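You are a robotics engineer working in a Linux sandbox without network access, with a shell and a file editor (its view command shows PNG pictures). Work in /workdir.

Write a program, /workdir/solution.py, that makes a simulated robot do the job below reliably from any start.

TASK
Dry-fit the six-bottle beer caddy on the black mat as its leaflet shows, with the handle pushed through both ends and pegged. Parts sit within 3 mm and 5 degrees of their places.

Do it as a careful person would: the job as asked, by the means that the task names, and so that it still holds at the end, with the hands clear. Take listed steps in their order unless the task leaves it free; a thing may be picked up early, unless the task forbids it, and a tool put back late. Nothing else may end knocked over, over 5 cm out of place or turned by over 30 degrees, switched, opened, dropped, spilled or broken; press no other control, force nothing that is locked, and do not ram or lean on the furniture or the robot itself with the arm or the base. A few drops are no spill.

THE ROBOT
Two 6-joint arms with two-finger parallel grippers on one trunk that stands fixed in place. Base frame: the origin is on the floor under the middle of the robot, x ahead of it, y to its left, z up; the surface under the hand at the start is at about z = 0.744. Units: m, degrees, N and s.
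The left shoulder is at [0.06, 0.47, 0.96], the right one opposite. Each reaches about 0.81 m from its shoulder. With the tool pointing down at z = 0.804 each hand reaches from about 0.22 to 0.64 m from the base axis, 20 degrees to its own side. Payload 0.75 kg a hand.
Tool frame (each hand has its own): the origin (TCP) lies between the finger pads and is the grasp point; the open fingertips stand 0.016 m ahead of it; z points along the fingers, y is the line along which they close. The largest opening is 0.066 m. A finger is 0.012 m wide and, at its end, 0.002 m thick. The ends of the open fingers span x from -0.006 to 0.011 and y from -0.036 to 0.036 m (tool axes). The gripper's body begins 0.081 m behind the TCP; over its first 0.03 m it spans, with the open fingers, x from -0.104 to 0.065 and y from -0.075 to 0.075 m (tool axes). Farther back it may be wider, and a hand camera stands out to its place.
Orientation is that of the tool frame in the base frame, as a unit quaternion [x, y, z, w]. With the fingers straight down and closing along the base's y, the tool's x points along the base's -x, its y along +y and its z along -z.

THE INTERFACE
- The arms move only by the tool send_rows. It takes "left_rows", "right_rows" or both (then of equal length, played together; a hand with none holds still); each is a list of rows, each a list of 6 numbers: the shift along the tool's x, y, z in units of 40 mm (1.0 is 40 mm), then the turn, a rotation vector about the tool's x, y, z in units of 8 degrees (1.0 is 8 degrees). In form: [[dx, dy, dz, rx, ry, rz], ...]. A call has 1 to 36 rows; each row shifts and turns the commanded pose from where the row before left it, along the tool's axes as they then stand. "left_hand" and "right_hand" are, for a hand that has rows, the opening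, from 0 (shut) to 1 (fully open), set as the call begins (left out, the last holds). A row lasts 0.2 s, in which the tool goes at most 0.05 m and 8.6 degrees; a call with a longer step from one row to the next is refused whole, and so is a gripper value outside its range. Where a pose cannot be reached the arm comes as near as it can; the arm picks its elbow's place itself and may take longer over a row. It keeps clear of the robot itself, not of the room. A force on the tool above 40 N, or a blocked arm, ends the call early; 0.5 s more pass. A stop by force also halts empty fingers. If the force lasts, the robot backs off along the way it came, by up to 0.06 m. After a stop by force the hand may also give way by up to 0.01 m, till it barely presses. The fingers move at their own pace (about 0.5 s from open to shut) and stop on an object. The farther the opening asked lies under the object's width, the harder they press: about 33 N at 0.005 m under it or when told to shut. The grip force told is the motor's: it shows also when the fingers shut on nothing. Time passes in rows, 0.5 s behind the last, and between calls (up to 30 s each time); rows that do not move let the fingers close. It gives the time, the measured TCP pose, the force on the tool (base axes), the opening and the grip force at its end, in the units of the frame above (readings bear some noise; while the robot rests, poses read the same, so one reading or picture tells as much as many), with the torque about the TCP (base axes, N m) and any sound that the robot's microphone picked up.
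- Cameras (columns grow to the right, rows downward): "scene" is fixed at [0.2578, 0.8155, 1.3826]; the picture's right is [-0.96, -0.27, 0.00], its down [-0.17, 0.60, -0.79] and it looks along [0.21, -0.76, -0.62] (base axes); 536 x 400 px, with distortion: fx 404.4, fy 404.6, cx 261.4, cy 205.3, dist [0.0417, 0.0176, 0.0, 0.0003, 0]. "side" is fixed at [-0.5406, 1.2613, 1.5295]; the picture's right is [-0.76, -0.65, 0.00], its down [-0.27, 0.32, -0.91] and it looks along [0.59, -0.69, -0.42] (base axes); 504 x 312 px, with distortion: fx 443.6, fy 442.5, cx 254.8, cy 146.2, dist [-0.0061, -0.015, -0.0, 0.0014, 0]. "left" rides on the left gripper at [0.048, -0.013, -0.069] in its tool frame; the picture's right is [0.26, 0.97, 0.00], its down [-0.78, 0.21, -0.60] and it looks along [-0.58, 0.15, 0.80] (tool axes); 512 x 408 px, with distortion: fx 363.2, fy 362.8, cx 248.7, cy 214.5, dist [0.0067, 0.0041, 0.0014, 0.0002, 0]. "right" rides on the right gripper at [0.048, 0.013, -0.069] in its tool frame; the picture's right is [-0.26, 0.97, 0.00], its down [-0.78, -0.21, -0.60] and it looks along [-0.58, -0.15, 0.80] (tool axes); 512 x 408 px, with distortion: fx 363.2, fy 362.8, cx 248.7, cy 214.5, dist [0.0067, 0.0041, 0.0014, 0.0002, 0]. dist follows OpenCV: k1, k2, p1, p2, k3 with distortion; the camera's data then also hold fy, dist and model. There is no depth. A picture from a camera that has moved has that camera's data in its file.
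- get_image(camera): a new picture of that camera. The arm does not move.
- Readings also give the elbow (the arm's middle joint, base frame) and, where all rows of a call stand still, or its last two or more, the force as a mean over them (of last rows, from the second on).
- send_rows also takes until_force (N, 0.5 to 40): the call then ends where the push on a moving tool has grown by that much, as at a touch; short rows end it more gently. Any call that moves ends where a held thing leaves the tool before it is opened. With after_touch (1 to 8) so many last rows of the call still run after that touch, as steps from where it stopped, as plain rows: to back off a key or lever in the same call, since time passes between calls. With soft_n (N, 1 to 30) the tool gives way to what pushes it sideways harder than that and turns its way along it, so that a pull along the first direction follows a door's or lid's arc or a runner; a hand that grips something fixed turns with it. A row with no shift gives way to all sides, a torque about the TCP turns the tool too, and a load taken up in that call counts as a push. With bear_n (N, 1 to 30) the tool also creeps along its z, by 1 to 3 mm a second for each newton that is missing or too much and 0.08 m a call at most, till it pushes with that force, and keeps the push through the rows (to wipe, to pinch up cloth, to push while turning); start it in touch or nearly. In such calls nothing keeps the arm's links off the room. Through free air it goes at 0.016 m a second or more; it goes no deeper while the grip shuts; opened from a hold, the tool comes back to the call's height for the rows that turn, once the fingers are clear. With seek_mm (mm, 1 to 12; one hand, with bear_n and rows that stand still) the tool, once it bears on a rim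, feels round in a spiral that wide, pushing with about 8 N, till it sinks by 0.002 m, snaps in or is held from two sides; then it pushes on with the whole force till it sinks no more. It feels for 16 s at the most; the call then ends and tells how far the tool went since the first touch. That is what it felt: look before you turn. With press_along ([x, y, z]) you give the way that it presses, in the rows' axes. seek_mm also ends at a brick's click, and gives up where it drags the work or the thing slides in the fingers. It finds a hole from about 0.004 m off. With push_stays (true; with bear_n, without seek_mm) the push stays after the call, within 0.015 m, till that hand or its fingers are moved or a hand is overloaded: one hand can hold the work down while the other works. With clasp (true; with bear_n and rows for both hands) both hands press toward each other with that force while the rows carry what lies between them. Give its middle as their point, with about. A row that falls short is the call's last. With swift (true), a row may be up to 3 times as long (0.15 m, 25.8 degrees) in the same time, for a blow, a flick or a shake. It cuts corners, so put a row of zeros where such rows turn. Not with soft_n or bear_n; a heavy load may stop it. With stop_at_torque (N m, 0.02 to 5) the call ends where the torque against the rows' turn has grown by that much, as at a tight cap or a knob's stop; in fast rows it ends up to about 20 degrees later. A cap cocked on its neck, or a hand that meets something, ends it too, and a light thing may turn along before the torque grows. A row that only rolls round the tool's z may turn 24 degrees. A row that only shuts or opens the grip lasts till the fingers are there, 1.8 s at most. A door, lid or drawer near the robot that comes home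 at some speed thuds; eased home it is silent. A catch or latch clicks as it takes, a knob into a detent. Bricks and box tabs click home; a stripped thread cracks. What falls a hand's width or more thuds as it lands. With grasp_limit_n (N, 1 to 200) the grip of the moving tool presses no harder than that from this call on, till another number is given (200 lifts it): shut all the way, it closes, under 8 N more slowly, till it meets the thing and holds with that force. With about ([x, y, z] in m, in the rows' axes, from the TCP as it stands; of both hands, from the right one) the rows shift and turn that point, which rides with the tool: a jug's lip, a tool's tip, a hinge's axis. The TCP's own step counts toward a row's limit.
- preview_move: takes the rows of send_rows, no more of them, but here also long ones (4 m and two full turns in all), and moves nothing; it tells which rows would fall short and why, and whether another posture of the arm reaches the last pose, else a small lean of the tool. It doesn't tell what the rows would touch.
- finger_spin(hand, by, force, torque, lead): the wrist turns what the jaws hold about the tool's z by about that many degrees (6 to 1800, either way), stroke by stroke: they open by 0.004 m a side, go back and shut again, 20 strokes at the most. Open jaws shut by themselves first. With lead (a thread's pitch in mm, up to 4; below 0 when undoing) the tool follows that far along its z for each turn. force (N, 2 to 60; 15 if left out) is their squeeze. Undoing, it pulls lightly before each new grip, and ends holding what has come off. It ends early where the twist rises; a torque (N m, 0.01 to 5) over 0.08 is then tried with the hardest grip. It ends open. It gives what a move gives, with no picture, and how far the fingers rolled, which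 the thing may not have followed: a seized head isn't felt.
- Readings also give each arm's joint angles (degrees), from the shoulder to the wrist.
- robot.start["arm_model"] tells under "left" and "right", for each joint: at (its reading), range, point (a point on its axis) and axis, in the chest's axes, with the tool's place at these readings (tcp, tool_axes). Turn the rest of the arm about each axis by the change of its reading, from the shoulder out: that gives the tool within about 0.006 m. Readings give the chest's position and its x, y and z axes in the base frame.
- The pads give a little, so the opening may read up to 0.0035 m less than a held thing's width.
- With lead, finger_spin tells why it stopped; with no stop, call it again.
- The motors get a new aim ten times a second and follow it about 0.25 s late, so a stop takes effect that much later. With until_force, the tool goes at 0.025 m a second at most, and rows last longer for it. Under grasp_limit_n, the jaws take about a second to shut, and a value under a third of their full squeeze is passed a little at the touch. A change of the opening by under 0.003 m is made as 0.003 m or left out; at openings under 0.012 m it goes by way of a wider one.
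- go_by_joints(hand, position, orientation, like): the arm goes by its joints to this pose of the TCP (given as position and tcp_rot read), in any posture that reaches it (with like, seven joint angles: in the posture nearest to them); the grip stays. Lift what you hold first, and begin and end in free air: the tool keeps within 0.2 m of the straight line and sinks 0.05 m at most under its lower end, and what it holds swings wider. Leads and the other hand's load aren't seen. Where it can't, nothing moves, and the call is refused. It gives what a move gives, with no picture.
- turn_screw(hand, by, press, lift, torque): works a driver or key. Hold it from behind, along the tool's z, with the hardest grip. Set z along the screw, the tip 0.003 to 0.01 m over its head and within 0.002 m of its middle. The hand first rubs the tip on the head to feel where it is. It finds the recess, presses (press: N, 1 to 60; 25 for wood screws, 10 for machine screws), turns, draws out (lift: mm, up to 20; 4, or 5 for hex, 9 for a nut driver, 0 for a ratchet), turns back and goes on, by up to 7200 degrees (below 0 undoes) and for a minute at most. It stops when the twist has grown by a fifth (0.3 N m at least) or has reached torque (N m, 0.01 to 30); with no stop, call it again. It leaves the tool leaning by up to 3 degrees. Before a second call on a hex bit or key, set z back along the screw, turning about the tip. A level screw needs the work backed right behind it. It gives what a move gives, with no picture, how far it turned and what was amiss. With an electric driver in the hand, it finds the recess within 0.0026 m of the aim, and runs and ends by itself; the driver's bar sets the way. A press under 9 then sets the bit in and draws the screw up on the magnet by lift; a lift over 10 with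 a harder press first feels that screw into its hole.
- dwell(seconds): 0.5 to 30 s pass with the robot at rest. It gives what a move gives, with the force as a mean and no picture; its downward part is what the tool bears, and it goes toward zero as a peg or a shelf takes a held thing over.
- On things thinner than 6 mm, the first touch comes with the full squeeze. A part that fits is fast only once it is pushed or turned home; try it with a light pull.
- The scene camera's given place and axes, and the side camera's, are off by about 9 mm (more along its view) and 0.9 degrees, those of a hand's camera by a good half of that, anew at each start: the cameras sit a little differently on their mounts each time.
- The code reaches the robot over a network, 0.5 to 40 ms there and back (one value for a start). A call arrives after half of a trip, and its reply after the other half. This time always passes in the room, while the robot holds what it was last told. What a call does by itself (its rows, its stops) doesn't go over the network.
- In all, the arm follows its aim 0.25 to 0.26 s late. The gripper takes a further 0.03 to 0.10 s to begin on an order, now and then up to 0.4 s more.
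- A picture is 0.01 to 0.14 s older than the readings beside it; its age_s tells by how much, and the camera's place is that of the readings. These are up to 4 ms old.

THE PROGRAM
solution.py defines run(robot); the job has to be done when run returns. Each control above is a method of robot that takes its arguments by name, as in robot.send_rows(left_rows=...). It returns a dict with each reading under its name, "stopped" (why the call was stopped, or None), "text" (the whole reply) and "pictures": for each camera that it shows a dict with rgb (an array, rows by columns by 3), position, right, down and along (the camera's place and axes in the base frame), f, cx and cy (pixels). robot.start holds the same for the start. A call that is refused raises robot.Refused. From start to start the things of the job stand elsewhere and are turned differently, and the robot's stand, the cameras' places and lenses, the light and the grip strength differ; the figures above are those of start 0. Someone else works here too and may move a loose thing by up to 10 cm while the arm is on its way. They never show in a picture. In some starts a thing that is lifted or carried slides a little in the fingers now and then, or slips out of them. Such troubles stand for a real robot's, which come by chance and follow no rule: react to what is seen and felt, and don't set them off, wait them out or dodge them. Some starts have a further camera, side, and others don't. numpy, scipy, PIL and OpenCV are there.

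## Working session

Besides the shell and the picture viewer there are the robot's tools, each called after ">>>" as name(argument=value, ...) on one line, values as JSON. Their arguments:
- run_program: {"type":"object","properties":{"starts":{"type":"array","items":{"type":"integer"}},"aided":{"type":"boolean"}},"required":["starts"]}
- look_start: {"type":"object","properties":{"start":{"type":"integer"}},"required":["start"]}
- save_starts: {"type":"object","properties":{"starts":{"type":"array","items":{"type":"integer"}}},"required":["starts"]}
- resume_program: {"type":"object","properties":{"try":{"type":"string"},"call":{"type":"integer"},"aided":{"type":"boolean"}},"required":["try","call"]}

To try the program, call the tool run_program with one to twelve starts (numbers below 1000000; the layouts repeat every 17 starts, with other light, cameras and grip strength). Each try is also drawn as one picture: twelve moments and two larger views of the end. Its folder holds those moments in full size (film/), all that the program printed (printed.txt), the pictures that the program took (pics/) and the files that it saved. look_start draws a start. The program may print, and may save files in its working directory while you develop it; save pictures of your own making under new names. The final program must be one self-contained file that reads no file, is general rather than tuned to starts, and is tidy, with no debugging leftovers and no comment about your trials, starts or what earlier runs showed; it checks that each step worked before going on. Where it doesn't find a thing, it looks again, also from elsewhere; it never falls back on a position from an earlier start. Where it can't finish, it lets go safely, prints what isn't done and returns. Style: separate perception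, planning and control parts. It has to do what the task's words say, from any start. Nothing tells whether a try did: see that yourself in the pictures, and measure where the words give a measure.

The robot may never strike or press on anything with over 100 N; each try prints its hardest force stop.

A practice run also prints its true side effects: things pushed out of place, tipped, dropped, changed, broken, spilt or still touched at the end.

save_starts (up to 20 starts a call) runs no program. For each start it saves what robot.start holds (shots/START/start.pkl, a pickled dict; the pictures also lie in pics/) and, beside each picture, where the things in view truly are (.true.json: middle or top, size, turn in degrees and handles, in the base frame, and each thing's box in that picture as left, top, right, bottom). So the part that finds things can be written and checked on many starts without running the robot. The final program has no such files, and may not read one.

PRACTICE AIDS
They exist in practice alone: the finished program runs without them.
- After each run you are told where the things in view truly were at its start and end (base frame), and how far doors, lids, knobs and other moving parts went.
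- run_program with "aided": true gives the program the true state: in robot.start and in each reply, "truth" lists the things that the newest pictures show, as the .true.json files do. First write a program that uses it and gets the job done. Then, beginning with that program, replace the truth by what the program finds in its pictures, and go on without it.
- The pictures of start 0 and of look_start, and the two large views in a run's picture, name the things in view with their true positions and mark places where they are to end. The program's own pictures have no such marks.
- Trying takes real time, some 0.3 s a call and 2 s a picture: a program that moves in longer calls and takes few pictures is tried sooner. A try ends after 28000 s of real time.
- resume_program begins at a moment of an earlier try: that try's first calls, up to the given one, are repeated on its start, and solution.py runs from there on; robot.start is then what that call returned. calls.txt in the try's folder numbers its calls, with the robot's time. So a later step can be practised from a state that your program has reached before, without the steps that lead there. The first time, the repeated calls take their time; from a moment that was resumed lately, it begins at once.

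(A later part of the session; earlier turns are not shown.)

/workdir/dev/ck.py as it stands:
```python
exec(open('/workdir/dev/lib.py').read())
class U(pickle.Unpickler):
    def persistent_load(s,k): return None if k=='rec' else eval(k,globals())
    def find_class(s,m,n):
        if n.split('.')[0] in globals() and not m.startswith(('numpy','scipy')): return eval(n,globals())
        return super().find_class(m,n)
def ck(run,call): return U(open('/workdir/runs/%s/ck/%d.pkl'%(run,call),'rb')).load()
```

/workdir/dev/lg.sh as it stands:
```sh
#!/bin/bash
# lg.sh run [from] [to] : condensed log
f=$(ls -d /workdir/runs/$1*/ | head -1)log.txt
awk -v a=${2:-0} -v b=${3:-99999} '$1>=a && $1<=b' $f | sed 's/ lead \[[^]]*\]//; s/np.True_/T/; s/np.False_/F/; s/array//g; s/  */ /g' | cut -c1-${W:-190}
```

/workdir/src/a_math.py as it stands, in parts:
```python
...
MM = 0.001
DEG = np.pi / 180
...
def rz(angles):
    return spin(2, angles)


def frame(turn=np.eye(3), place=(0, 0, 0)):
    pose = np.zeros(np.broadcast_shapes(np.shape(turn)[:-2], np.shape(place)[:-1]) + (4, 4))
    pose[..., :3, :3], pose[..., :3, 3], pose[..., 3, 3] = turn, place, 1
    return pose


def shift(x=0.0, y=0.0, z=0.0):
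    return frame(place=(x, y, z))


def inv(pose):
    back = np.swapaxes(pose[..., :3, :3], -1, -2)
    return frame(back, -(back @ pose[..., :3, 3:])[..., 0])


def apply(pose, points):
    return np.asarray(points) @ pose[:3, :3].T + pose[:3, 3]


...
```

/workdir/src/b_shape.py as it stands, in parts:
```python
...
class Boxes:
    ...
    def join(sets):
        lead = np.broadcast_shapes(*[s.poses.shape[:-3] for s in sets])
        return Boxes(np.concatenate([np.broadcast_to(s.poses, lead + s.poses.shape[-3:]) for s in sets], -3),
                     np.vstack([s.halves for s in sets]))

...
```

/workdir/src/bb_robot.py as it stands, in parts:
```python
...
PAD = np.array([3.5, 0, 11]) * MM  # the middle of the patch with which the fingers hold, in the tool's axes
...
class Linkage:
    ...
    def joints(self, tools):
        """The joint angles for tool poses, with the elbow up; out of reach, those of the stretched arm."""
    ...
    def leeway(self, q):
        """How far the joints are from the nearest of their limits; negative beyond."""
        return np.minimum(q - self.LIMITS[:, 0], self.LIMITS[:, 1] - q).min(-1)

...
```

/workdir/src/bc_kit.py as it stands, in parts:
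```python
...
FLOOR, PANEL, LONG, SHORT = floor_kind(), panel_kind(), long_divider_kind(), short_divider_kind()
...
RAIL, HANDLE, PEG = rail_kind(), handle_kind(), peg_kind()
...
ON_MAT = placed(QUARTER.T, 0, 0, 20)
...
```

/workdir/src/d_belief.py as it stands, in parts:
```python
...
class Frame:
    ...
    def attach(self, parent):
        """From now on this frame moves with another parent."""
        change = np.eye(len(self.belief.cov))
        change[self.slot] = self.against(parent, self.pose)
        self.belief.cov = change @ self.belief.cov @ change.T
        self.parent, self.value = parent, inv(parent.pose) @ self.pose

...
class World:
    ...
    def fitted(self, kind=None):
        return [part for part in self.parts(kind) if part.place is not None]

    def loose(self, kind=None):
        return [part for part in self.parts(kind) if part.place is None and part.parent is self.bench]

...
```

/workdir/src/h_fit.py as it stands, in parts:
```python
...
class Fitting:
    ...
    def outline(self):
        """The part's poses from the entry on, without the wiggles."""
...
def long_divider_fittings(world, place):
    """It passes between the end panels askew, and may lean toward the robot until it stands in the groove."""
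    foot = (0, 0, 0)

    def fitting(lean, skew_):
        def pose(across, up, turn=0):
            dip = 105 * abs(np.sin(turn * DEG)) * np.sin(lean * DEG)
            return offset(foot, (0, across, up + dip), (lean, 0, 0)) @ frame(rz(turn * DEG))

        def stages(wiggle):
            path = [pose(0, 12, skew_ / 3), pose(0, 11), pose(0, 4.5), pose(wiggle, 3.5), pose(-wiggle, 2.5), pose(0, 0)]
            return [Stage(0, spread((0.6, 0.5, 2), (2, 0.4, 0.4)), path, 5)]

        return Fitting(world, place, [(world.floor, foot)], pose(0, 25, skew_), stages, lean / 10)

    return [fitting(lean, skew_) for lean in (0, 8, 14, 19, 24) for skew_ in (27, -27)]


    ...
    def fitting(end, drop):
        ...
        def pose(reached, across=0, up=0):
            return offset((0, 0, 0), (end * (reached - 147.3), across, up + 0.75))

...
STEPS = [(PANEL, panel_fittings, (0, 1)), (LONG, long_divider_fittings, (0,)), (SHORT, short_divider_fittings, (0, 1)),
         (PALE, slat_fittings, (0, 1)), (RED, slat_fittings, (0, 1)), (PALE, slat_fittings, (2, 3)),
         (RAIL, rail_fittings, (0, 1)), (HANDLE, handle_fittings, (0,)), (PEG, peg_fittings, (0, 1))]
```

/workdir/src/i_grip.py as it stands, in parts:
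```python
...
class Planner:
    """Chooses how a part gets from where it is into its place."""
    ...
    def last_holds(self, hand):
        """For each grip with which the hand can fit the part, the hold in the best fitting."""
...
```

```bash
cd /workdir && W=220 dev/lg.sh 019_start7 110 330 | grep -v "glide\|travel\|best -> \(left\|right\)" | head -210
```

```text
 110 105 plan -> [('right', 2.0)]
 110 105 fit long_divider0 fitting 1.9 right c[13. -0. 66.] tilt 29 head 47 q[ 46. 57. 47. 1. 47. -44.] cost 2.0
 111 110 fit TROUBLE no free way was found
 111 110 plan -> [('right', 2.0)]
 111 110 fit long_divider0 fitting 1.9 right c[-13. 0. 66.] tilt 29 head 47 q[ 46. 57. 47. 1. 47. -44.] cost 2.0
 111 113 fit TROUBLE no free way was found
 111 113 plan -> [('right', 2.0)]
 111 113 fit long_divider0 fitting 1.9 right c[-13. 0. 66.] tilt 29 head 47 q[ 46. 57. 47. 1. 47. -44.] cost 2.0
 111 116 fit TROUBLE no free way was found
 111 116 put_down 
 114 121 grip -> right F [-2. -3. 0.] w 33.1
 115 122 inspect long_divider0 trust [0. 0.]
 118 124 look -> right floor0 452/0.59 end_panel0 766/0.47 end_panel1 254/0.46 long_divider0 1223/0.76 short_divider0 437/0.66 short_divider1 349/0.63 red_slat0 287/0.47 red_slat1 195/0.24 pale_slat0 214/0.42 pale_slat1 
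 118 124 inspect -> trust [3. 3.]
 118 124 inspect red_slat1 trust [0.51 3. ]
 121 126 look -> left floor0 699/0.61 end_panel0 556/0.60 end_panel1 147/0.38 long_divider0 517/0.55 short_divider0 121/0.47 short_divider1 142/0.49 red_slat0 1122/0.65 red_slat1 1254/0.70 pale_slat0 499/0.84 top_rail0 5
 121 126 inspect -> trust [3. 3.]
 121 127 plan -> [('right', 0.2)]
 121 127 take long_divider0 right c[ 0. 0. 66.] tilt 15 head 0 q[ 30. 3. 141. -19. 24. 47.] cost 0.2
 123 128 look -> right long_divider0 908/0.64 short_divider0 108/0.57 short_divider1 202/0.67
 125 129 look -> right long_divider0 1452/0.56
 126 129 settle [-0.8 0.5 -0.2 -0.1 -0.3 -0.1]
 126 129 settle -> (True, ([-0.8, 0.5, -0.2, -0.1, -0.3, -0.1]))
 127 130 grip -> right F [2. 2. 8.] w 4.9
 127 130 take -> [ 0.4 -0. 0.7 0. 0.1 0. ]
 128 130 plan -> [('right', 2.2)]
 128 130 fit long_divider0 fitting 1.9 right c[ 0. 0. 65.] tilt 24 head 35 q[ 47. 59. 42. -6. 56. -39.] cost 2.2
 130 137 line_up 
 132 140 look -> left floor0 1444/0.58 end_panel0 850/0.56 end_panel1 524/0.54 long_divider0 1196/0.60 top_rail0 853/0.63 | inhand [ 0.7 -0. 0.9 -0.4 -0.2 0. ]
 134 141 look -> left floor0 1230/0.55 end_panel0 753/0.51 end_panel1 508/0.50 long_divider0 1179/0.53 top_rail0 906/0.68 | inhand [ 0.7 -0.1 1. -0.5 -0.2 0.2]
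 134 141 settle [ 0.5 0.2 -1.8 -0.2 0.2 -0.1]
 134 141 settle -> (True, ([ 0.5, 0.2, -1.8, -0.2, 0.2, -0.1]))
 134 141 line_up -> doubt 0.79
 134 141 stroke 
 136 144 look -> left floor0 791/0.60 end_panel0 704/0.59 end_panel1 506/0.55 long_divider0 891/0.51 top_rail0 934/0.69 | inhand [ 1. -0.1 1.3 -0.5 -0.2 0.7]
 136 144 remainder -> 2.4 of 5.0 off [-0.8 0.4 2.4 0.2 0.5 0.6]
 136 144 stroke -> True
 137 145 grip -> right F [13. 14. 1.] w 11.0
 139 146 grip -> right F [-0. 0. 1.] w 31.2
 140 146 grip -> right F [14. 13. 1.] w 34.2
 142 147 look -> left floor0 911/0.50 end_panel0 868/0.57 end_panel1 517/0.59 long_divider0 1003/0.53 top_rail0 935/0.53
 142 147 fit -> (([-0.1, -0.2, 0.2, 0.9, 0.1, 0.1]), 'floor', ([ 1.2, -1. , 0.5, 0. , -0. , -4.2]))
 142 147 adopt -> ('long_divider0', T, '0.3 mm 0.9 deg')
 142 147 CHECKPOINT 5 short divider 142
 142 148 plan -> [('right', 0.0)]
 142 148 take short_divider0 right c[-40. 0. 61.] tilt 38 head 0 q[ 44. 27. 114. -68. 27. -77.] cost 0.0
 144 150 look -> right floor0 719/0.69 end_panel0 568/0.49 short_divider0 466/0.70 short_divider1 323/0.79 top_rail0 278/0.60 top_rail1 481/0.59
 146 151 look -> right floor0 586/0.73 end_panel0 193/0.43 short_divider0 714/0.69 short_divider1 435/0.75
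 147 151 settle [-0.1 1.2 -0.5 -0. -0.1 0. ]
 149 152 settle -> (False, ([-0. , -0.7, -0.6, 0.5, -0.6, 0. ]))
 150 152 grip -> right F [ 1. -1. 2.] w 4.9
 150 152 take -> [-1. 0. 0.8 -0.1 0.4 -0. ]
 151 153 plan -> [('right', 0.0)]
 151 153 fit short_divider0 fitting 0.0 right c[-40. -0. 60.] tilt 38 head -4 q[ 55. 51. 63. -41. 53. -99.] cost 0.0
 153 155 line_up 
 155 157 look -> left floor0 1199/0.53 end_panel0 224/0.37 end_panel1 1260/0.59 long_divider0 443/0.49 short_divider0 651/0.61 red_slat0 211/0.84 top_rail0 630/0.49 top_rail1 405/0.46 | inhand [-0.9 -0.1 0.5 -0.4 4.9 0.6
 157 159 look -> left floor0 1200/0.54 end_panel0 236/0.46 end_panel1 1271/0.58 long_divider0 375/0.57 short_divider0 682/0.58 red_slat0 211/0.83 top_rail0 643/0.42 top_rail1 382/0.46 | inhand [-0.8 -0.1 0.5 -0.4 4.9 0.6
 157 159 settle [ 0.9 -0.6 -0.7 -0.4 -0.3 -0.1]
 157 159 settle -> (True, ([ 0.9, -0.6, -0.7, -0.4, -0.3, -0.1]))
 157 159 line_up -> doubt 0.76
 157 159 stroke 
 159 161 look -> left floor0 1157/0.55 end_panel0 282/0.44 end_panel1 1292/0.60 long_divider0 344/0.51 short_divider0 608/0.60 red_slat0 212/0.81 top_rail0 632/0.40 top_rail1 383/0.43 | inhand [-0.9 -0.1 0.4 -0.3 5. 0.5]
 159 161 remainder -> 0.6 of 6.0 off [-0.4 -0.8 0.6 -0. 0. -0.1]
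 159 161 stroke -> True
 159 161 stroke 
 161 163 look -> left floor0 1043/0.61 end_panel0 445/0.53 end_panel1 1293/0.60 long_divider0 479/0.54 short_divider0 389/0.55 red_slat0 212/0.84 top_rail0 352/0.58 top_rail1 95/0.41 | inhand [-0.6 -0.2 0.4 -0.3 4.7 0.8]
 161 163 remainder -> 1.2 of 4.0 off [ 0.7 -1.2 1.2 -0.3 -0.6 0.1]
 161 163 stroke -> True
 162 164 grip -> right F [-3. -4. 0.] w 33.8
 164 165 look -> left floor0 1091/0.60 end_panel0 445/0.54 end_panel1 1294/0.62 long_divider0 461/0.58 short_divider0 575/0.49 red_slat0 213/0.81 top_rail0 494/0.45 top_rail1 166/0.40
 164 165 fit -> (([-0. , -0.1, -0. , -0.9, -0.2, -0.2]), 'floor', ([ 1.4, -1.3, 0.8, 0.1, -0. , -4.4]))
 164 165 adopt -> ('short_divider0', T, '0.1 mm 0.9 deg')
 164 165 CHECKPOINT 6 short divider 164
 164 166 plan -> [('right', 0.0), ('left', 0.0)]
 164 166 take short_divider1 right c[40. 0. 61.] tilt 0 head 19 q[23. 44. 68. -0. 67. 23.] cost 0.0
 166 168 look -> right floor0 313/0.66 end_panel0 97/0.65 short_divider1 359/0.63
 168 169 look -> right short_divider1 681/0.62
 169 170 settle [-0.2 0. 1.5 -0.1 0.2 0.2]
 170 170 settle -> (True, ([-0.9, 0.4, -0.8, -0.2, -0.1, 0.1]))
 171 170 grip -> right F [9. 4. 5.] w 4.9
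 171 170 take -> [ 0.9 -0. 2.3 0. -0.1 -0. ]
 172 171 plan -> [('right', 0.0), ('left', 0.0)]
 174 172 take short_divider1 left c[-57. 0. 48.] tilt 39 head -63 q[67. 12. 85. -4. 45. 14.] cost 0.0
 176 174 look -> left floor0 176/0.47 end_panel0 844/0.56 long_divider0 261/0.42! short_divider0 295/0.61 short_divider1 536/0.51 | inhand [-46.7 -0. 84.5 -0.1 67.3 -0.2]
 178 176 look -> left floor0 165/0.44 end_panel0 991/0.54 long_divider0 234/0.43! short_divider0 363/0.66 short_divider1 862/0.51 | inhand [-46.9 -0. 84.7 -0.2 67.4 -0.1]
 179 176 settle [-0.4 -0.3 -0.6 -0.1 -0.2 -0.2]
 179 176 settle -> (True, ([-0.4, -0.3, -0.6, -0.1, -0.2, -0.2]))
 180 177 grip -> left F [-3. 8. 1.] w 4.9
 180 177 take -> [0.6 0. 0.4 0. 0.1 0. ]
 181 177 grip -> right F [ 3. 3. -2.] w 33.8
 182 178 plan -> [('left', 0.0)]
 182 178 fit short_divider1 fitting 0.0 left c[-57. 0. 47.] tilt 67 head -4 q[ 60. 51. 84. -98. 50. 131.] cost 0.0
 183 179 line_up 
 185 181 look -> right floor0 672/0.62 end_panel0 513/0.57 end_panel1 668/0.50 long_divider0 624/0.44 short_divider0 539/0.60 short_divider1 733/0.66 red_slat1 70/0.46 pale_slat0 214/0.58 pale_slat1 341/0.59 pale_slat2 2
 187 183 look -> right floor0 614/0.60 end_panel0 502/0.58 end_panel1 838/0.48 long_divider0 569/0.49 short_divider0 539/0.64 short_divider1 696/0.66 red_slat1 188/0.45 pale_slat0 341/0.61 pale_slat1 341/0.58 pale_slat2 
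 187 183 settle [-0.3 0.7 -0.7 -0. 0.1 0.1]
 187 183 settle -> (True, ([-0.3, 0.7, -0.7, -0. , 0.1, 0.1]))
 187 183 line_up -> doubt 0.51
 187 183 stroke 
 189 185 look -> right floor0 578/0.58 end_panel0 436/0.58 end_panel1 986/0.50 long_divider0 605/0.50 short_divider0 538/0.65 short_divider1 638/0.58 red_slat1 235/0.48 pale_slat0 318/0.61 pale_slat1 328/0.55 pale_slat2 
 189 185 remainder -> 1.4 of 6.0 off [-1.1 -1.1 1.4 -0.1 0.7 0.1]
 189 185 stroke -> True
 189 185 stroke 
 191 187 look -> right floor0 632/0.60 end_panel0 402/0.63 end_panel1 1294/0.52 long_divider0 700/0.54 short_divider0 537/0.65 short_divider1 493/0.61 red_slat0 150/0.59 red_slat1 223/0.49 pale_slat0 434/0.58 pale_slat1 
 191 187 remainder -> 3.0 of 4.0 off [ 0.3 0.5 3. 0.3 -0.8 -0. ]
 191 187 stroke -> True
 192 188 grip -> left F [-2. 4. 1.] w 33.8
 194 189 look -> right floor0 714/0.62 end_panel0 396/0.60 end_panel1 1348/0.53 long_divider0 653/0.54 short_divider0 536/0.67 short_divider1 530/0.67 red_slat0 230/0.60 red_slat1 435/0.58 pale_slat0 502/0.60 pale_slat1 
 194 189 fit -> (([ 0.8, 1.3, -0.2, 0.2, -0. , 0.1]), 'floor', ([ 1.3, -1.5, 0.9, 0.1, 0. , -4.2]))
 194 189 adopt -> ('short_divider1', T, '1.5 mm 0.3 deg')
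 194 189 CHECKPOINT 7 pale slat 194
 194 190 plan -> [('left', 0.5), ('right', 10.5)]
 194 190 take pale_slat0 left c[0. 0. 7.] tilt 15 head 2 q[ 33. 24. 117. -19. 27. 49.] cost 0.5
 197 192 look -> left red_slat0 368/0.68 red_slat1 633/0.72 pale_slat0 737/0.68 pale_slat1 799/0.79 pale_slat2 848/0.74 pale_slat3 405/0.68 peg0 112/0.78 peg1 74/0.89
 199 193 look -> left red_slat1 453/0.58 pale_slat0 1045/0.64 pale_slat1 827/0.71 pale_slat2 202/0.59 peg1 92/0.57
 200 194 settle [-0.2 1. -0.4 -0.1 -0.2 -0.1]
 201 194 settle -> (True, ([ 0. , 0.6, -0.3, 0. , -0.2, 0.1]))
 202 194 grip -> left F [-9. 6. 2.] w 11.0
 202 194 take -> [-0.5 -0. 0.2 -0. 0.3 -0. ]
 203 195 plan -> [('left', 0.0), ('right', 10.7)]
 205 199 take pale_slat0 right c[-126. 0. 2.] tilt 41 head 58 q[ 57. -12. 96. 0. 56. -23.] cost 10.7
 207 200 regain -> ('pale_slat1', False)
 207 200 regain -> ('pale_slat2', False)
 207 200 look -> right end_panel1 322/0.52 red_slat1 93/0.63 pale_slat0 469/0.49 pale_slat1 123/0.31! pale_slat2 106/0.34! pale_slat3 103/0.61 | inhand [ 58.7 0. 111.3 -0.2 105.2 1.6]
 209 202 look -> right end_panel1 284/0.55 red_slat1 93/0.66 pale_slat0 783/0.35 pale_slat1 89/0.42 | inhand [ 58.7 0. 111.3 0.1 105.1 1.3]
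 210 203 settle [-0.4 -0.4 -1.5 0.2 0. 0. ]
 212 203 settle -> (False, ([-0.9, 0.2, -1.2, 0.2, -0. , 0. ]))
 213 204 grip -> right F [0. 0. 3.] w 4.9
 213 204 take -> [ 0.5 -0. 0.9 0. 0.1 0.1]
 214 204 grip -> left F [-3. 3. 2.] w 39.9
 215 205 plan -> [('right', 10.5)]
 215 205 fit pale_slat0 fitting 1.5 right c[-125. -0. 2.] tilt 60 head 86 q[16. 64. 52. 69. 61. 75.] cost 10.5
 216 207 line_up 
 219 211 look -> left floor0 202/0.30! end_panel0 794/0.49 long_divider0 312/0.70 pale_slat0 1041/0.72 | inhand [ 0.5 -0. 1.6 0.3 0.4 0.5]
 221 213 look -> left floor0 202/0.38 end_panel0 630/0.50 long_divider0 312/0.69 pale_slat0 960/0.71 | inhand [ 0.5 -0.1 1.6 0.2 0.5 0.5]
 222 213 look -> right floor0 175/0.84 end_panel0 544/0.53 end_panel1 185/0.52 long_divider0 285/0.75 short_divider0 204/0.79 short_divider1 444/0.58 pale_slat0 796/0.61 | inhand [ 0.8 0.1 1.9 0.1 -0. 0.6]
 222 213 settle [-0.3 1.4 0.6 0. 0.1 -0.2]
 223 214 settle -> (True, ([ 0. , -0.2, 0.8, -0.2, -0.1, 0.2]))
 223 214 line_up -> doubt 0.68
 223 214 stroke 
 225 217 regain -> ('floor0', True)
 225 217 look -> left floor0 192/0.39 end_panel0 567/0.37 long_divider0 294/0.66 pale_slat0 840/0.71 | inhand [ 0.8 0. 2. -0. 1. 0.7]
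 225 218 remainder -> 19.4 of 6.0 off [ 1.7 1.8 16.6 1.7 1.5 -0.7]
 225 218 stroke -> False
 226 218 line_up 
 227 220 regain -> ('floor0', True)
 227 220 look -> left floor0 202/0.44 end_panel0 602/0.34 long_divider0 315/0.66 pale_slat0 931/0.71 | inhand [ 0.7 -0. 2. 0. 1.2 0.7]
 229 221 regain -> ('end_panel0', True)
 229 221 look -> left floor0 140/0.46 end_panel0 597/0.46 long_divider0 315/0.69 pale_slat0 919/0.72 | inhand [ 0.7 -0. 2. 0. 1.2 0.7]
 230 222 regain -> ('end_panel0', True)
 230 222 look -> right floor0 165/0.83 end_panel0 538/0.51 end_panel1 217/0.56 long_divider0 311/0.76 short_divider0 205/0.75 short_divider1 508/0.56 pale_slat0 794/0.63 | inhand [ 1.3 0.3 0.7 -0.2 0.3 0.9]
 230 222 settle [ 1.7 2.1 2.6 0.4 -0.2 -0.7]
 233 223 settle -> (True, ([ 0.2, 0.7, 1.8, 0.4, -0.2, -0.1]))
 233 223 line_up -> doubt 1.01
 233 223 stroke 
 235 227 regain -> ('floor0', False)
 235 227 regain -> ('end_panel0', True)
 235 227 look -> left floor0 107/0.52 end_panel0 507/0.59 long_divider0 270/0.68 pale_slat0 849/0.70 | inhand [ 1.3 0.3 1.1 -0.4 1. 1. ]
 235 227 remainder -> 17.8 of 6.0 off [ 0.5 0.5 16.3 1.2 0.7 -0.5]
 235 227 stroke -> False
 236 228 line_up 
 238 230 look -> left end_panel0 750/0.49 long_divider0 348/0.59 short_divider0 659/0.76 pale_slat0 971/0.48 | inhand [ 1.4 0.3 1.3 -0.3 1.2 0.9]
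 240 231 look -> left end_panel0 750/0.51 long_divider0 363/0.55 short_divider0 674/0.72 pale_slat0 1000/0.56 | inhand [ 1.5 0.3 1.4 -0.4 1.2 0.9]
 241 232 look -> right floor0 380/0.73 end_panel0 450/0.37 end_panel1 254/0.64 long_divider0 302/0.74 short_divider0 184/0.83 short_divider1 408/0.66 pale_slat0 795/0.63 | inhand [ 0.9 0.1 1.4 -0.5 0.8 1. ]
 241 232 settle [ 0.9 -0.3 -1.3 0.3 -0.1 -0.3]
 243 232 settle -> (True, ([-0.1, 0.4, 0.8, 0.4, -0.2, -0.2]))
 243 232 line_up -> doubt 0.73
 243 232 stroke 
 245 237 look -> left floor0 71/0.43 end_panel0 608/0.34 long_divider0 415/0.57 short_divider0 684/0.71 pale_slat0 847/0.59 | inhand [ 1.2 0. 1.3 -0.1 1.1 1.1]
 245 237 remainder -> 21.7 of 6.0 off [ 1.6 1.1 18.5 1.4 1.6 -0.2]
 245 237 stroke -> False
 246 238 line_up 
 247 239 regain -> ('end_panel0', True)
 247 239 look -> left floor0 83/0.59 end_panel0 729/0.57 long_divider0 417/0.60 short_divider0 686/0.75 pale_slat0 965/0.56 | inhand [1.2 0. 1.6 0. 1.1 1.1]
 249 240 look -> left floor0 83/0.64 end_panel0 719/0.57 long_divider0 417/0.65 short_divider0 685/0.72 pale_slat0 1002/0.58 | inhand [1.2 0. 1.7 0.1 1.1 1.1]
 250 241 regain -> ('pale_slat0', True)
 250 241 look -> right floor0 362/0.81 end_panel0 510/0.49 end_panel1 257/0.64 long_divider0 295/0.75 short_divider0 207/0.76 short_divider1 509/0.60 pale_slat0 781/0.68 | inhand [ 1.2 0.3 0.8 -0.8 0.5 0.6]
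 250 241 settle [ 1.7 1.2 3. 1.2 -0.9 -1.1]
 254 242 settle -> (False, ([-1.3, -1. , 2.5, -0.2, -0.8, -0.1]))
 254 242 line_up -> doubt 1.38
 254 242 stroke 
 256 246 look -> left floor0 71/0.64 end_panel0 621/0.45 long_divider0 450/0.64 short_divider0 699/0.79 pale_slat0 852/0.62 | inhand [ 1.1 0.2 1.4 -0.5 1.3 0.9]
 256 246 remainder -> 15.2 of 6.0 off [ 3.8 3.7 15.1 1.6 0.1 -0.5]
 256 246 stroke -> False
 257 247 back_out 
 258 247 fit TROUBLE the pale slat does not go in
 258 247 recover 
 259 248 look -> right floor0 379/0.78 end_panel0 320/0.50 end_panel1 502/0.64 long_divider0 495/0.68 short_divider0 241/0.72 short_divider1 524/0.55 red_slat0 91/0.61 pale_slat0 790/0.67 | inhand [ 1.2 0.3 0.7 -0.8 0.7 
 259 248 plan -> [('right', 11.8)]
 259 248 fit pale_slat0 fitting 4.5 right c[124. 0. -1.] tilt 60 head 85 q[16. 58. 55. 68. 61. 79.] cost 11.8
 260 249 line_up 
 261 250 look -> left floor0 83/0.61 end_panel0 783/0.58 long_divider0 438/0.62 short_divider0 702/0.77 pale_slat0 862/0.63 | inhand [ 1. 0.2 1.2 -0.8 1.2 0.9]
 263 251 look -> left floor0 83/0.55 end_panel0 782/0.52 long_divider0 438/0.61 short_divider0 702/0.76 pale_slat0 965/0.52 | inhand [ 1. 0.2 1.2 -0.8 1.2 1. ]
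 264 252 look -> right floor0 189/0.80 end_panel0 430/0.54 end_panel1 275/0.60 long_divider0 322/0.75 short_divider0 199/0.87 short_divider1 385/0.63! pale_slat0 808/0.64 | inhand [ 1. 0.2 1.2 -0.7 1.2 0.8]
 264 252 settle [-0.4 -2.3 -3. -0.4 0.1 0.2]
 267 253 settle -> (True, ([ 0.4, 0.6, 2.2, -0. , -0.3, -0. ]))
 267 253 line_up -> doubt 0.84
 267 253 stroke 
 269 257 regain -> ('end_panel0', True)
 269 257 look -> left floor0 70/0.62 end_panel0 628/0.56 long_divider0 472/0.62 short_divider0 696/0.76 pale_slat0 866/0.58 | inhand [ 1.2 0.2 1.6 -0.3 1.4 0.9]
 269 257 remainder -> 19.2 of 6.0 off [-0.8 1.4 16.3 1.1 1.5 -1.3]
 269 257 stroke -> False
 270 258 line_up 
 272 262 look -> left floor0 566/0.57 end_panel0 1122/0.46 end_panel1 388/0.42 long_divider0 659/0.57 short_divider0 332/0.52 short_divider1 522/0.60 pale_slat0 1138/0.69 top_rail0 116/0.46 | inhand [ 1.1 0.2 1.4 -0.1 1.
 274 263 look -> left floor0 565/0.58 end_panel0 1132/0.50 end_panel1 418/0.44 long_divider0 658/0.56 short_divider0 332/0.51 short_divider1 521/0.60 pale_slat0 1171/0.69 top_rail0 116/0.39 | inhand [ 1.1 0.2 1.4 -0.1 1.
 274 263 settle [ 0.2 -0.3 3.5 0.5 -0.2 -0.1]
 277 264 settle -> (True, ([-0.4, 0. , -0.3, 0.1, -0.3, -0. ]))
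 277 264 line_up -> doubt 0.88
 277 264 stroke 
 279 268 look -> left floor0 543/0.62 end_panel0 1162/0.52 end_panel1 355/0.44 long_divider0 649/0.58 short_divider0 329/0.53 short_divider1 512/0.60 pale_slat0 1015/0.69 top_rail0 107/0.39 | inhand [ 1. 0.2 1.5 -0.1 1.6
```

```bash
cd /workdir && cat mont.py; ls runs/019_start7/film | head -20; R=runs/019_start7/ov; python3 mont.py v/a.jpg 2 0.75 $R/0221_left.jpg $R/0225_left.jpg $R/0274_left.jpg $R/0279_left.jpg
```

```text
import sys,cv2,numpy as np,os
# mont.py out cols scale files...
out=sys.argv[1];cols=int(sys.argv[2]);s=float(sys.argv[3]);fs=sys.argv[4:]
ims=[]
for f in fs:
    im=cv2.imread(f); im=cv2.resize(im,None,fx=s,fy=s,interpolation=cv2.INTER_CUBIC if s>1 else cv2.INTER_AREA)
    cv2.putText(im,os.path.basename(f)[:-4],(4,16),0,0.55,(0,255,0),1); ims.append(im)
H=max(i.shape[0] for i in ims);W=max(i.shape[1] for i in ims)
rows=-(-len(ims)//cols); c=np.zeros((rows*H,cols*W,3),np.uint8)
for k,i in enumerate(ims): c[k//cols*H:k//cols*H+i.shape[0],k%cols*W:k%cols*W+i.shape[1]]=i
cv2.imwrite(out,c)
00_0s.png
01_40s.png
02_76s.png
03_115s.png
04_178s.png
05_250s.png
06_394s.png
07_551s.png
08_725s.png
09_840s.png
10_939s.png
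11_1061s.png
```

View /workdir/v/a.jpg

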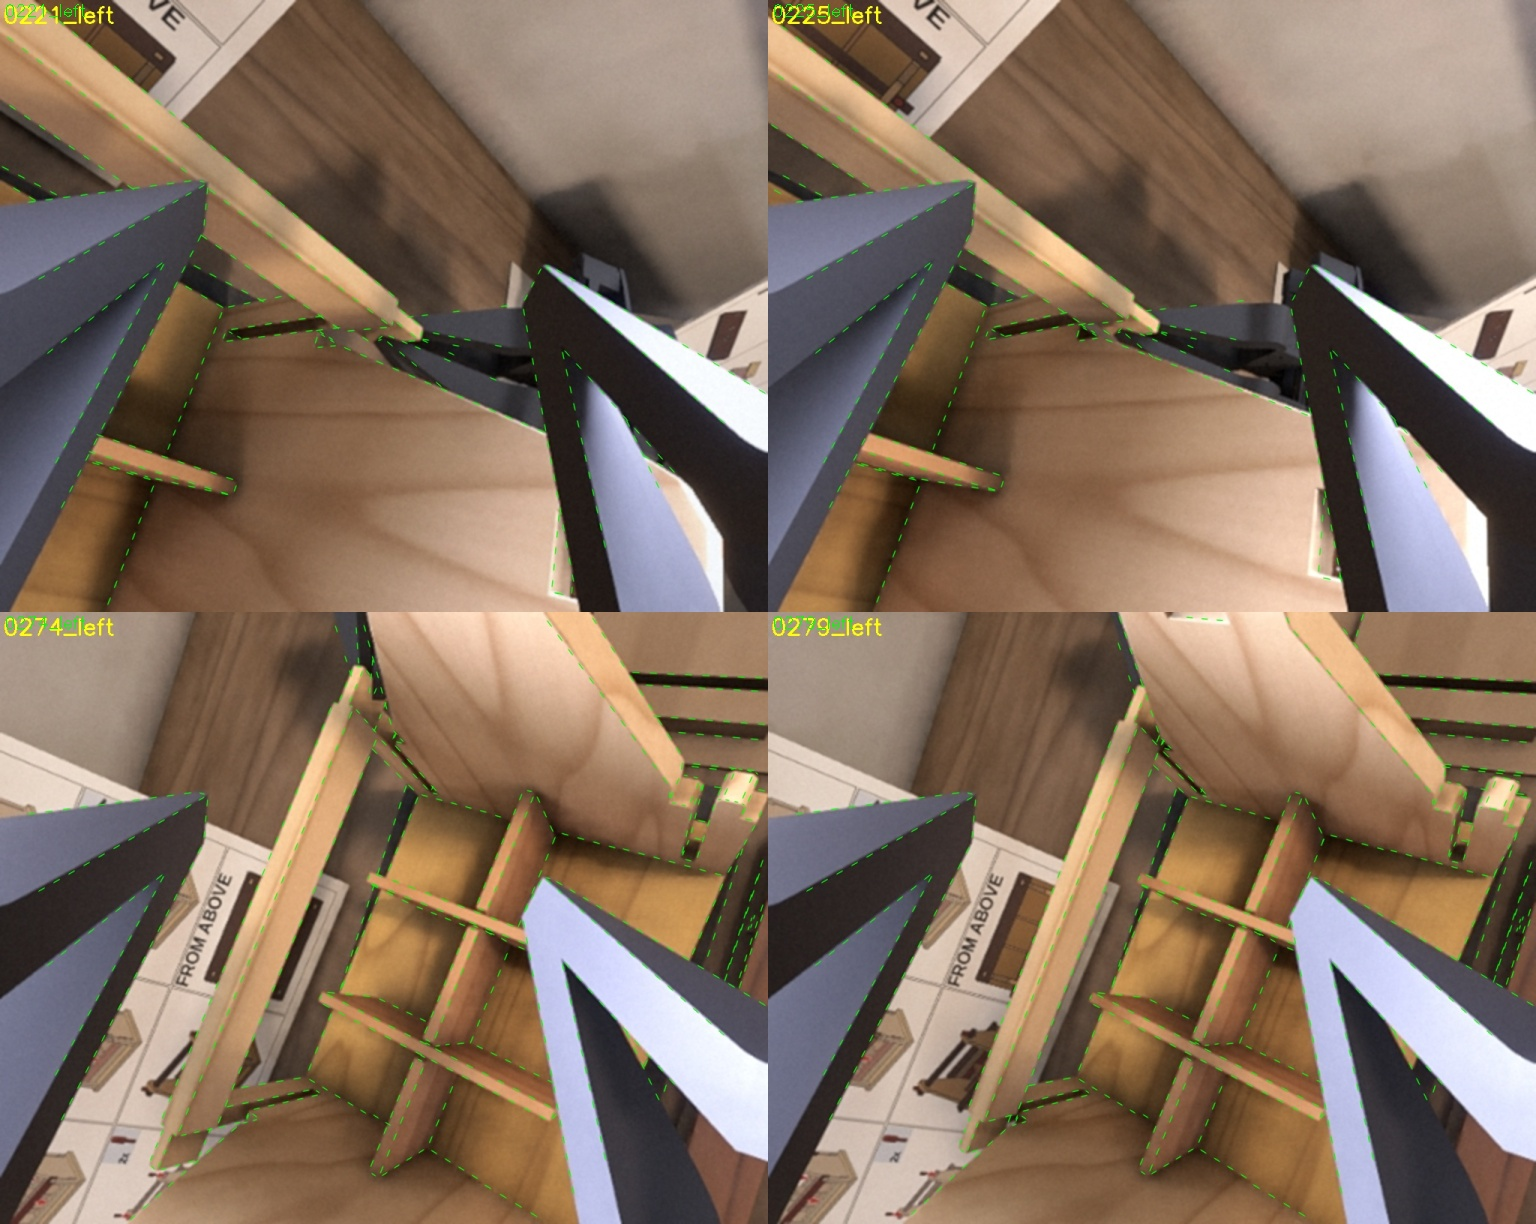

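```bash
cd /workdir && sed -i 's/for skew_ in (27, -27)/for skew_ in (42, -42)/; s/pose(0, 12, skew_ \/ 3)/pose(0, 12, skew_ \/ 5)/' src/h_fit.py && cat > /tmp/t.py <<'EOF'
exec(open('/workdir/dev/ck.py').read())
for dx,dy,a in ((-1,0,-3.7),(-2.5,-2,-4.3),(-4,-12,-3.7),(-12,-18,-4),(-20,-22,-1),(-1,-12,-9.5)):
  J,k=ck('018_start7',116);W=J.world
  W.floor.value=inv(W.bench.pose)@W.mat.pose@shift(dx*MM,dy*MM)@frame(rz(a*DEG))@ON_MAT
  print(dx,dy,a)
  for p in W.fitted(PANEL): p.lost=True
  for kind,fit,nums in STEPS:
   for n in nums:
    place=kind.places[n];p=W.loose(kind)[0] if kind is not PANEL else [x for x in W.fitted(PANEL) if x.place is place][0]
    P=Planner(W,p,fit(W,place));out=[]
    if n==0 or kind in (PANEL,SHORT,PEG) or n==2:
     for h in W.hands.values():
        L=sorted(P.last_holds(h).values(),key=lambda x:x.cost)[:1]
        for x in L:
            T=x.fitting.outline()@x.grip;q=h.linkage.joints(T)
            out.append('%s %.1f fit %.1f c%s tilt %.0f lee %.0f'%(h.name[0],x.cost,x.fitting.cost,(apply(x.grip,PAD)/MM).round(0),np.arccos(-T[-1,2,2])/DEG,h.linkage.leeway(q).min()/DEG))
     print('   ',kind.name,n,' | '.join(out))
    p.attach(W.floor);p.place=place;p.value=place.copy();p.lost=False
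EOF
python3 /tmp/t.py
```

```text
-1 0 -3.7
    end panel 0 r 0.0 fit 0.0 c[  0.   0. 130.] tilt 75 lee 26
    end panel 1 l 0.0 fit 0.0 c[  0.   0. 130.] tilt 75 lee 27
    long divider 0 l 2.0 fit 1.9 c[12.  0. 66.] tilt 29 lee 12 | r 2.0 fit 1.9 c[-12.   0.  66.] tilt 29 lee 11
    short divider 0 l 0.1 fit 0.0 c[-57.   0.  61.] tilt 53 lee 11 | r 0.0 fit 0.0 c[-40.   0.  61.] tilt 38 lee 17
    short divider 1 l 0.0 fit 0.0 c[-40.   0.  61.] tilt 38 lee 20 | r 2.9 fit 0.0 c[-57.   0.  61.] tilt 53 lee 2
    pale slat 0 r 10.6 fit 1.5 c[126.   0.   2.] tilt 60 lee 4
    red slat 0 r 8.8 fit 0.0 c[126.   0.   2.] tilt 60 lee 4
    pale slat 2 r 7.6 fit 0.0 c[126.   0.   2.] tilt 60 lee 7
    top rail 0 r 6.4 fit 0.0 c[126.   0.   0.] tilt 60 lee 7
    handle 0 l 0.8 fit 0.0 c[-138.    0.    0.] tilt 37 lee 25 | r 0.8 fit 0.0 c[138.   0.   0.] tilt 23 lee 27
    peg 0 l 1.1 fit 1.0 c[ 0. -0. 19.] tilt 75 lee 10 | r 0.7 fit 0.5 c[ 0. -0. 19.] tilt 38 lee 21
    peg 1 l 0.7 fit 0.5 c[ 0.  0. 19.] tilt 45 lee 12 | r 3.0 fit 1.0 c[ 0. -0. 19.] tilt 83 lee 4
-2.5 -2 -4.3
    end panel 0 r 0.0 fit 0.0 c[  0.   0. 130.] tilt 75 lee 26
    end panel 1 l 0.0 fit 0.0 c[  0.   0. 130.] tilt 75 lee 28
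    long divider 0 l 2.0 fit 1.9 c[12.  0. 66.] tilt 29 lee 12 | r 2.0 fit 1.9 c[-12.   0.  66.] tilt 29 lee 12
    short divider 0 l 0.1 fit 0.0 c[-57.   0.  61.] tilt 53 lee 11 | r 0.0 fit 0.0 c[-40.   0.  61.] tilt 38 lee 17
    short divider 1 l 0.0 fit 0.0 c[-40.   0.  61.] tilt 38 lee 20 | r 2.9 fit 0.0 c[-57.   0.  61.] tilt 53 lee 2
    pale slat 0 r 9.9 fit 1.5 c[126.   0.   2.] tilt 60 lee 5
    red slat 0 r 8.2 fit 0.0 c[126.   0.   2.] tilt 60 lee 5
    pale slat 2 r 7.3 fit 0.0 c[126.   0.   2.] tilt 60 lee 9
    top rail 0 r 5.9 fit 0.0 c[126.   0.   0.] tilt 60 lee 8
    handle 0 l 0.8 fit 0.0 c[-138.    0.    0.] tilt 37 lee 24 | r 0.8 fit 0.0 c[138.   0.   0.] tilt 23 lee 30
    peg 0 l 1.1 fit 1.0 c[ 0. -0. 19.] tilt 75 lee 11 | r 0.7 fit 0.5 c[ 0. -0. 19.] tilt 38 lee 24
    peg 1 l 0.8 fit 0.5 c[ 0.  0. 19.] tilt 52 lee 19 | r 2.0 fit 1.0 c[ 0. -0. 19.] tilt 83 lee 8
-4 -12 -3.7
    end panel 0 r 0.0 fit 0.0 c[  0.   0. 130.] tilt 75 lee 27
    end panel 1 l 0.0 fit 0.0 c[  0.   0. 130.] tilt 75 lee 26
    long divider 0 l 2.1 fit 1.9 c[23.  0. 66.] tilt 35 lee 11 | r 1.5 fit 1.4 c[-12.   0.  66.] tilt 26 lee 11
    short divider 0 l 0.5 fit 0.0 c[-57.   0.  61.] tilt 53 lee 8 | r 0.0 fit 0.0 c[-40.   0.  61.] tilt 38 lee 19
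    short divider 1 l 0.0 fit 0.0 c[-40.   0.  61.] tilt 38 lee 18 | r 1.0 fit 0.0 c[-57.   0.  61.] tilt 53 lee 6
    pale slat 0 r 9.8 fit 1.5 c[126.   0.   2.] tilt 60 lee 5
    red slat 0 r 8.2 fit 0.0 c[126.   0.   2.] tilt 60 lee 6
    pale slat 2 r 7.2 fit 0.0 c[126.   0.   2.] tilt 60 lee 9
    top rail 0 r 5.9 fit 0.0 c[126.   0.   0.] tilt 60 lee 9
    handle 0 l 0.8 fit 0.0 c[-138.    0.    0.] tilt 37 lee 25 | r 0.8 fit 0.0 c[138.   0.   0.] tilt 23 lee 31
    peg 0 l 1.7 fit 1.0 c[ 0. -0. 19.] tilt 82 lee 10 | r 0.7 fit 0.5 c[ 0. -0. 19.] tilt 38 lee 26
    peg 1 l 0.7 fit 0.5 c[ 0.  0. 19.] tilt 45 lee 10 | r 1.6 fit 1.0 c[ 0. -0. 19.] tilt 83 lee 13
-12 -18 -4
    end panel 0 r 0.0 fit 0.0 c[  0.   0. 130.] tilt 75 lee 29
    end panel 1 l 0.0 fit 0.0 c[  0.   0. 130.] tilt 75 lee 27
    long divider 0 l 2.0 fit 1.9 c[12.  0. 66.] tilt 29 lee 10 | r 1.5 fit 1.4 c[-12.   0.  66.] tilt 26 lee 14
    short divider 0 l 0.5 fit 0.0 c[-57.   0.  61.] tilt 53 lee 8 | r 0.0 fit 0.0 c[-40.   0.  61.] tilt 38 lee 21
    short divider 1 l 0.0 fit 0.0 c[-40.   0.  61.] tilt 38 lee 18 | r 0.4 fit 0.0 c[-57.   0.  61.] tilt 45 lee 9
    pale slat 0 r 9.0 fit 1.5 c[126.   0.   2.] tilt 60 lee 8
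    red slat 0 r 7.4 fit 0.0 c[126.   0.   2.] tilt 60 lee 8
    pale slat 2 r 6.8 fit 0.0 c[126.   0.   2.] tilt 68 lee 9
    top rail 0 l 11.6 fit 0.0 c[-125.    8.   -0.] tilt 90 lee 2 | r 5.4 fit 0.0 c[126.   0.   0.] tilt 68 lee 9
    handle 0 l 0.8 fit 0.0 c[-138.    0.    0.] tilt 37 lee 26 | r 0.8 fit 0.0 c[138.   0.   0.] tilt 23 lee 34
    peg 0 l 1.6 fit 1.0 c[ 0. -0. 19.] tilt 82 lee 11 | r 0.7 fit 0.5 c[ 0.  0. 19.] tilt 38 lee 34
    peg 1 l 0.7 fit 0.5 c[ 0.  0. 19.] tilt 45 lee 14 | r 1.0 fit 1.0 c[ 0.  0. 19.] tilt 75 lee 14
-20 -22 -1
    end panel 0 r 0.0 fit 0.0 c[  0.   0. 130.] tilt 75 lee 30
    end panel 1 l 0.0 fit 0.0 c[  0.   0. 130.] tilt 75 lee 26
    long divider 0 l 2.0 fit 1.9 c[12.  0. 66.] tilt 29 lee 11 | r 1.4 fit 1.4 c[12.  0. 66.] tilt 16 lee 11
    short divider 0 l 1.7 fit 0.0 c[-57.   0.  61.] tilt 53 lee 5 | r 0.0 fit 0.0 c[-40.   0.  61.] tilt 38 lee 24
    short divider 1 l 0.0 fit 0.0 c[-40.   0.  61.] tilt 38 lee 17 | r 0.0 fit 0.0 c[-40.   0.  61.] tilt 45 lee 11
    pale slat 0 l 13.2 fit 4.5 c[-126.    0.    2.] tilt 60 lee 4 | r 9.5 fit 1.5 c[126.   0.   2.] tilt 60 lee 6
    red slat 0 l 11.4 fit 2.7 c[-126.    0.    2.] tilt 60 lee 4 | r 7.9 fit 0.0 c[126.   0.   2.] tilt 60 lee 6
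    pale slat 2 l 9.7 fit 0.0 c[-126.    0.    2.] tilt 60 lee 3 | r 7.1 fit 0.0 c[126.   0.   2.] tilt 60 lee 9
    top rail 0 l 8.9 fit 0.0 c[-126.    0.   -0.] tilt 60 lee 2 | r 5.7 fit 0.0 c[126.   0.   0.] tilt 60 lee 9
    handle 0 l 0.8 fit 0.0 c[-138.    0.    0.] tilt 30 lee 29 | r 0.8 fit 0.0 c[138.   0.   0.] tilt 23 lee 33
    peg 0 l 3.0 fit 1.0 c[ 0. -0. 19.] tilt 90 lee 8 | r 0.7 fit 0.5 c[ 0.  0. 19.] tilt 38 lee 32
    peg 1 l 0.7 fit 0.5 c[ 0.  0. 19.] tilt 37 lee 16 | r 1.0 fit 1.0 c[ 0.  0. 19.] tilt 75 lee 18
-1 -12 -9.5
    end panel 0 r 0.0 fit 0.0 c[  0.   0. 130.] tilt 75 lee 25
    end panel 1 l 0.0 fit 0.0 c[  0.   0. 130.] tilt 75 lee 27
    long divider 0 l 2.2 fit 1.9 c[12.  0. 66.] tilt 29 lee 9 | r 1.7 fit 1.4 c[-12.   0.  66.] tilt 26 lee 10
    short divider 0 l 0.0 fit 0.0 c[-57.   0.  61.] tilt 45 lee 12 | r 0.0 fit 0.0 c[-40.   0.  61.] tilt 38 lee 16
    short divider 1 l 0.0 fit 0.0 c[-40.   0.  61.] tilt 38 lee 20
    pale slat 0 r 8.1 fit 0.0 c[126.   0.  -2.] tilt 23 lee 6
    red slat 0 r 6.9 fit 0.0 c[126.   0.   2.] tilt 75 lee 7
    pale slat 2 r 6.1 fit 0.0 c[126.   0.   2.] tilt 83 lee 8
    top rail 0 r 4.6 fit 0.0 c[126.   0.   0.] tilt 83 lee 9
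    handle 0 l 1.8 fit 0.0 c[-140.    0.   -0.] tilt 90 lee 16 | r 0.8 fit 0.0 c[138.   0.   0.] tilt 23 lee 35
    peg 0 l 1.1 fit 1.0 c[-0.  0. 19.] tilt 75 lee 10 | r 0.7 fit 0.5 c[ 0. -0. 19.] tilt 38 lee 35
    peg 1 l 1.0 fit 1.0 c[ 0.  0. 19.] tilt 90 lee 15 | r 2.0 fit 1.0 c[ 0. -0. 19.] tilt 83 lee 9
```

```bash
cd /workdir && ls runs/019_start7/pics | head -5; cat > dev/zoom.py <<'EOF'
# zoom.py run out  call:x:y:half ...   (pixel in the raw picture); raw on top, overlay below
import sys,cv2,glob,numpy as np
run,out=sys.argv[1:3];cols=[]
calls=[l for l in open('/workdir/runs/%s/calls.txt'%run)]
ovs=sorted(f for f in glob.glob('/workdir/runs/%s/ov/*.jpg'%run) if 'regain' not in f)
pics=sorted(f for f in glob.glob('/workdir/runs/%s/pics/*.png'%run) if '/000_' not in f)
for a in sys.argv[3:]:
    c,x,y,h=map(int,a.split(':'));k=[i for i,f in enumerate(ovs) if '/%04d_'%c in f][0]
    raw=cv2.imread(pics[k+len(pics)-len(ovs)]);ov=cv2.imread(ovs[k]);P=200
    raw=cv2.copyMakeBorder(raw,P,P,P,P,0)[y-h+P:y+h+P,x-h+P:x+h+P];ov=cv2.copyMakeBorder(ov,2*P,2*P,2*P,2*P,0)[2*(y-h+P):2*(y+h+P),2*(x-h+P):2*(x+h+P)]
    g=lambda im:cv2.resize((255*(im/255.)**0.7).astype(np.uint8),(480,480),interpolation=cv2.INTER_CUBIC)
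    col=np.vstack([g(raw),g(ov)]);cv2.putText(col,str(c),(4,20),0,.7,(0,255,255),2);cols.append(col)
cv2.imwrite(out,np.hstack(cols))
EOF
python3 dev/zoom.py 019_start7 v/a.jpg 221:255:220:50 225:240:215:50 279:245:75:50;  W=220 dev/lg.sh 019_start7 222 226
```

```text
000_left.json
000_left.png
000_right.json
000_right.png
000_scene.json
 222 213 look -> right floor0 175/0.84 end_panel0 544/0.53 end_panel1 185/0.52 long_divider0 285/0.75 short_divider0 204/0.79 short_divider1 444/0.58 pale_slat0 796/0.61 | inhand [ 0.8 0.1 1.9 0.1 -0. 0.6]
 222 213 settle [-0.3 1.4 0.6 0. 0.1 -0.2]
 223 214 settle -> (True, ([ 0. , -0.2, 0.8, -0.2, -0.1, 0.2]))
 223 214 line_up -> doubt 0.68
 223 214 stroke 
 224 217 glide -> right err [ 2.2 2.9 13.7] 2.1 F [10. 0. 10.] w 4.9
 225 217 regain -> ('floor0', True)
 225 217 look -> left floor0 192/0.39 end_panel0 567/0.37 long_divider0 294/0.66 pale_slat0 840/0.71 | inhand [ 0.8 0. 2. -0. 1. 0.7]
 225 218 remainder -> 19.4 of 6.0 off [ 1.7 1.8 16.6 1.7 1.5 -0.7]
 225 218 stroke -> False
 226 218 glide -> right err [-1.1 0.8 -1.9] 0.5 F [-2. -1. 0.] w 4.9
 226 218 line_up 
 226 219 best -> left promise 1.51
```

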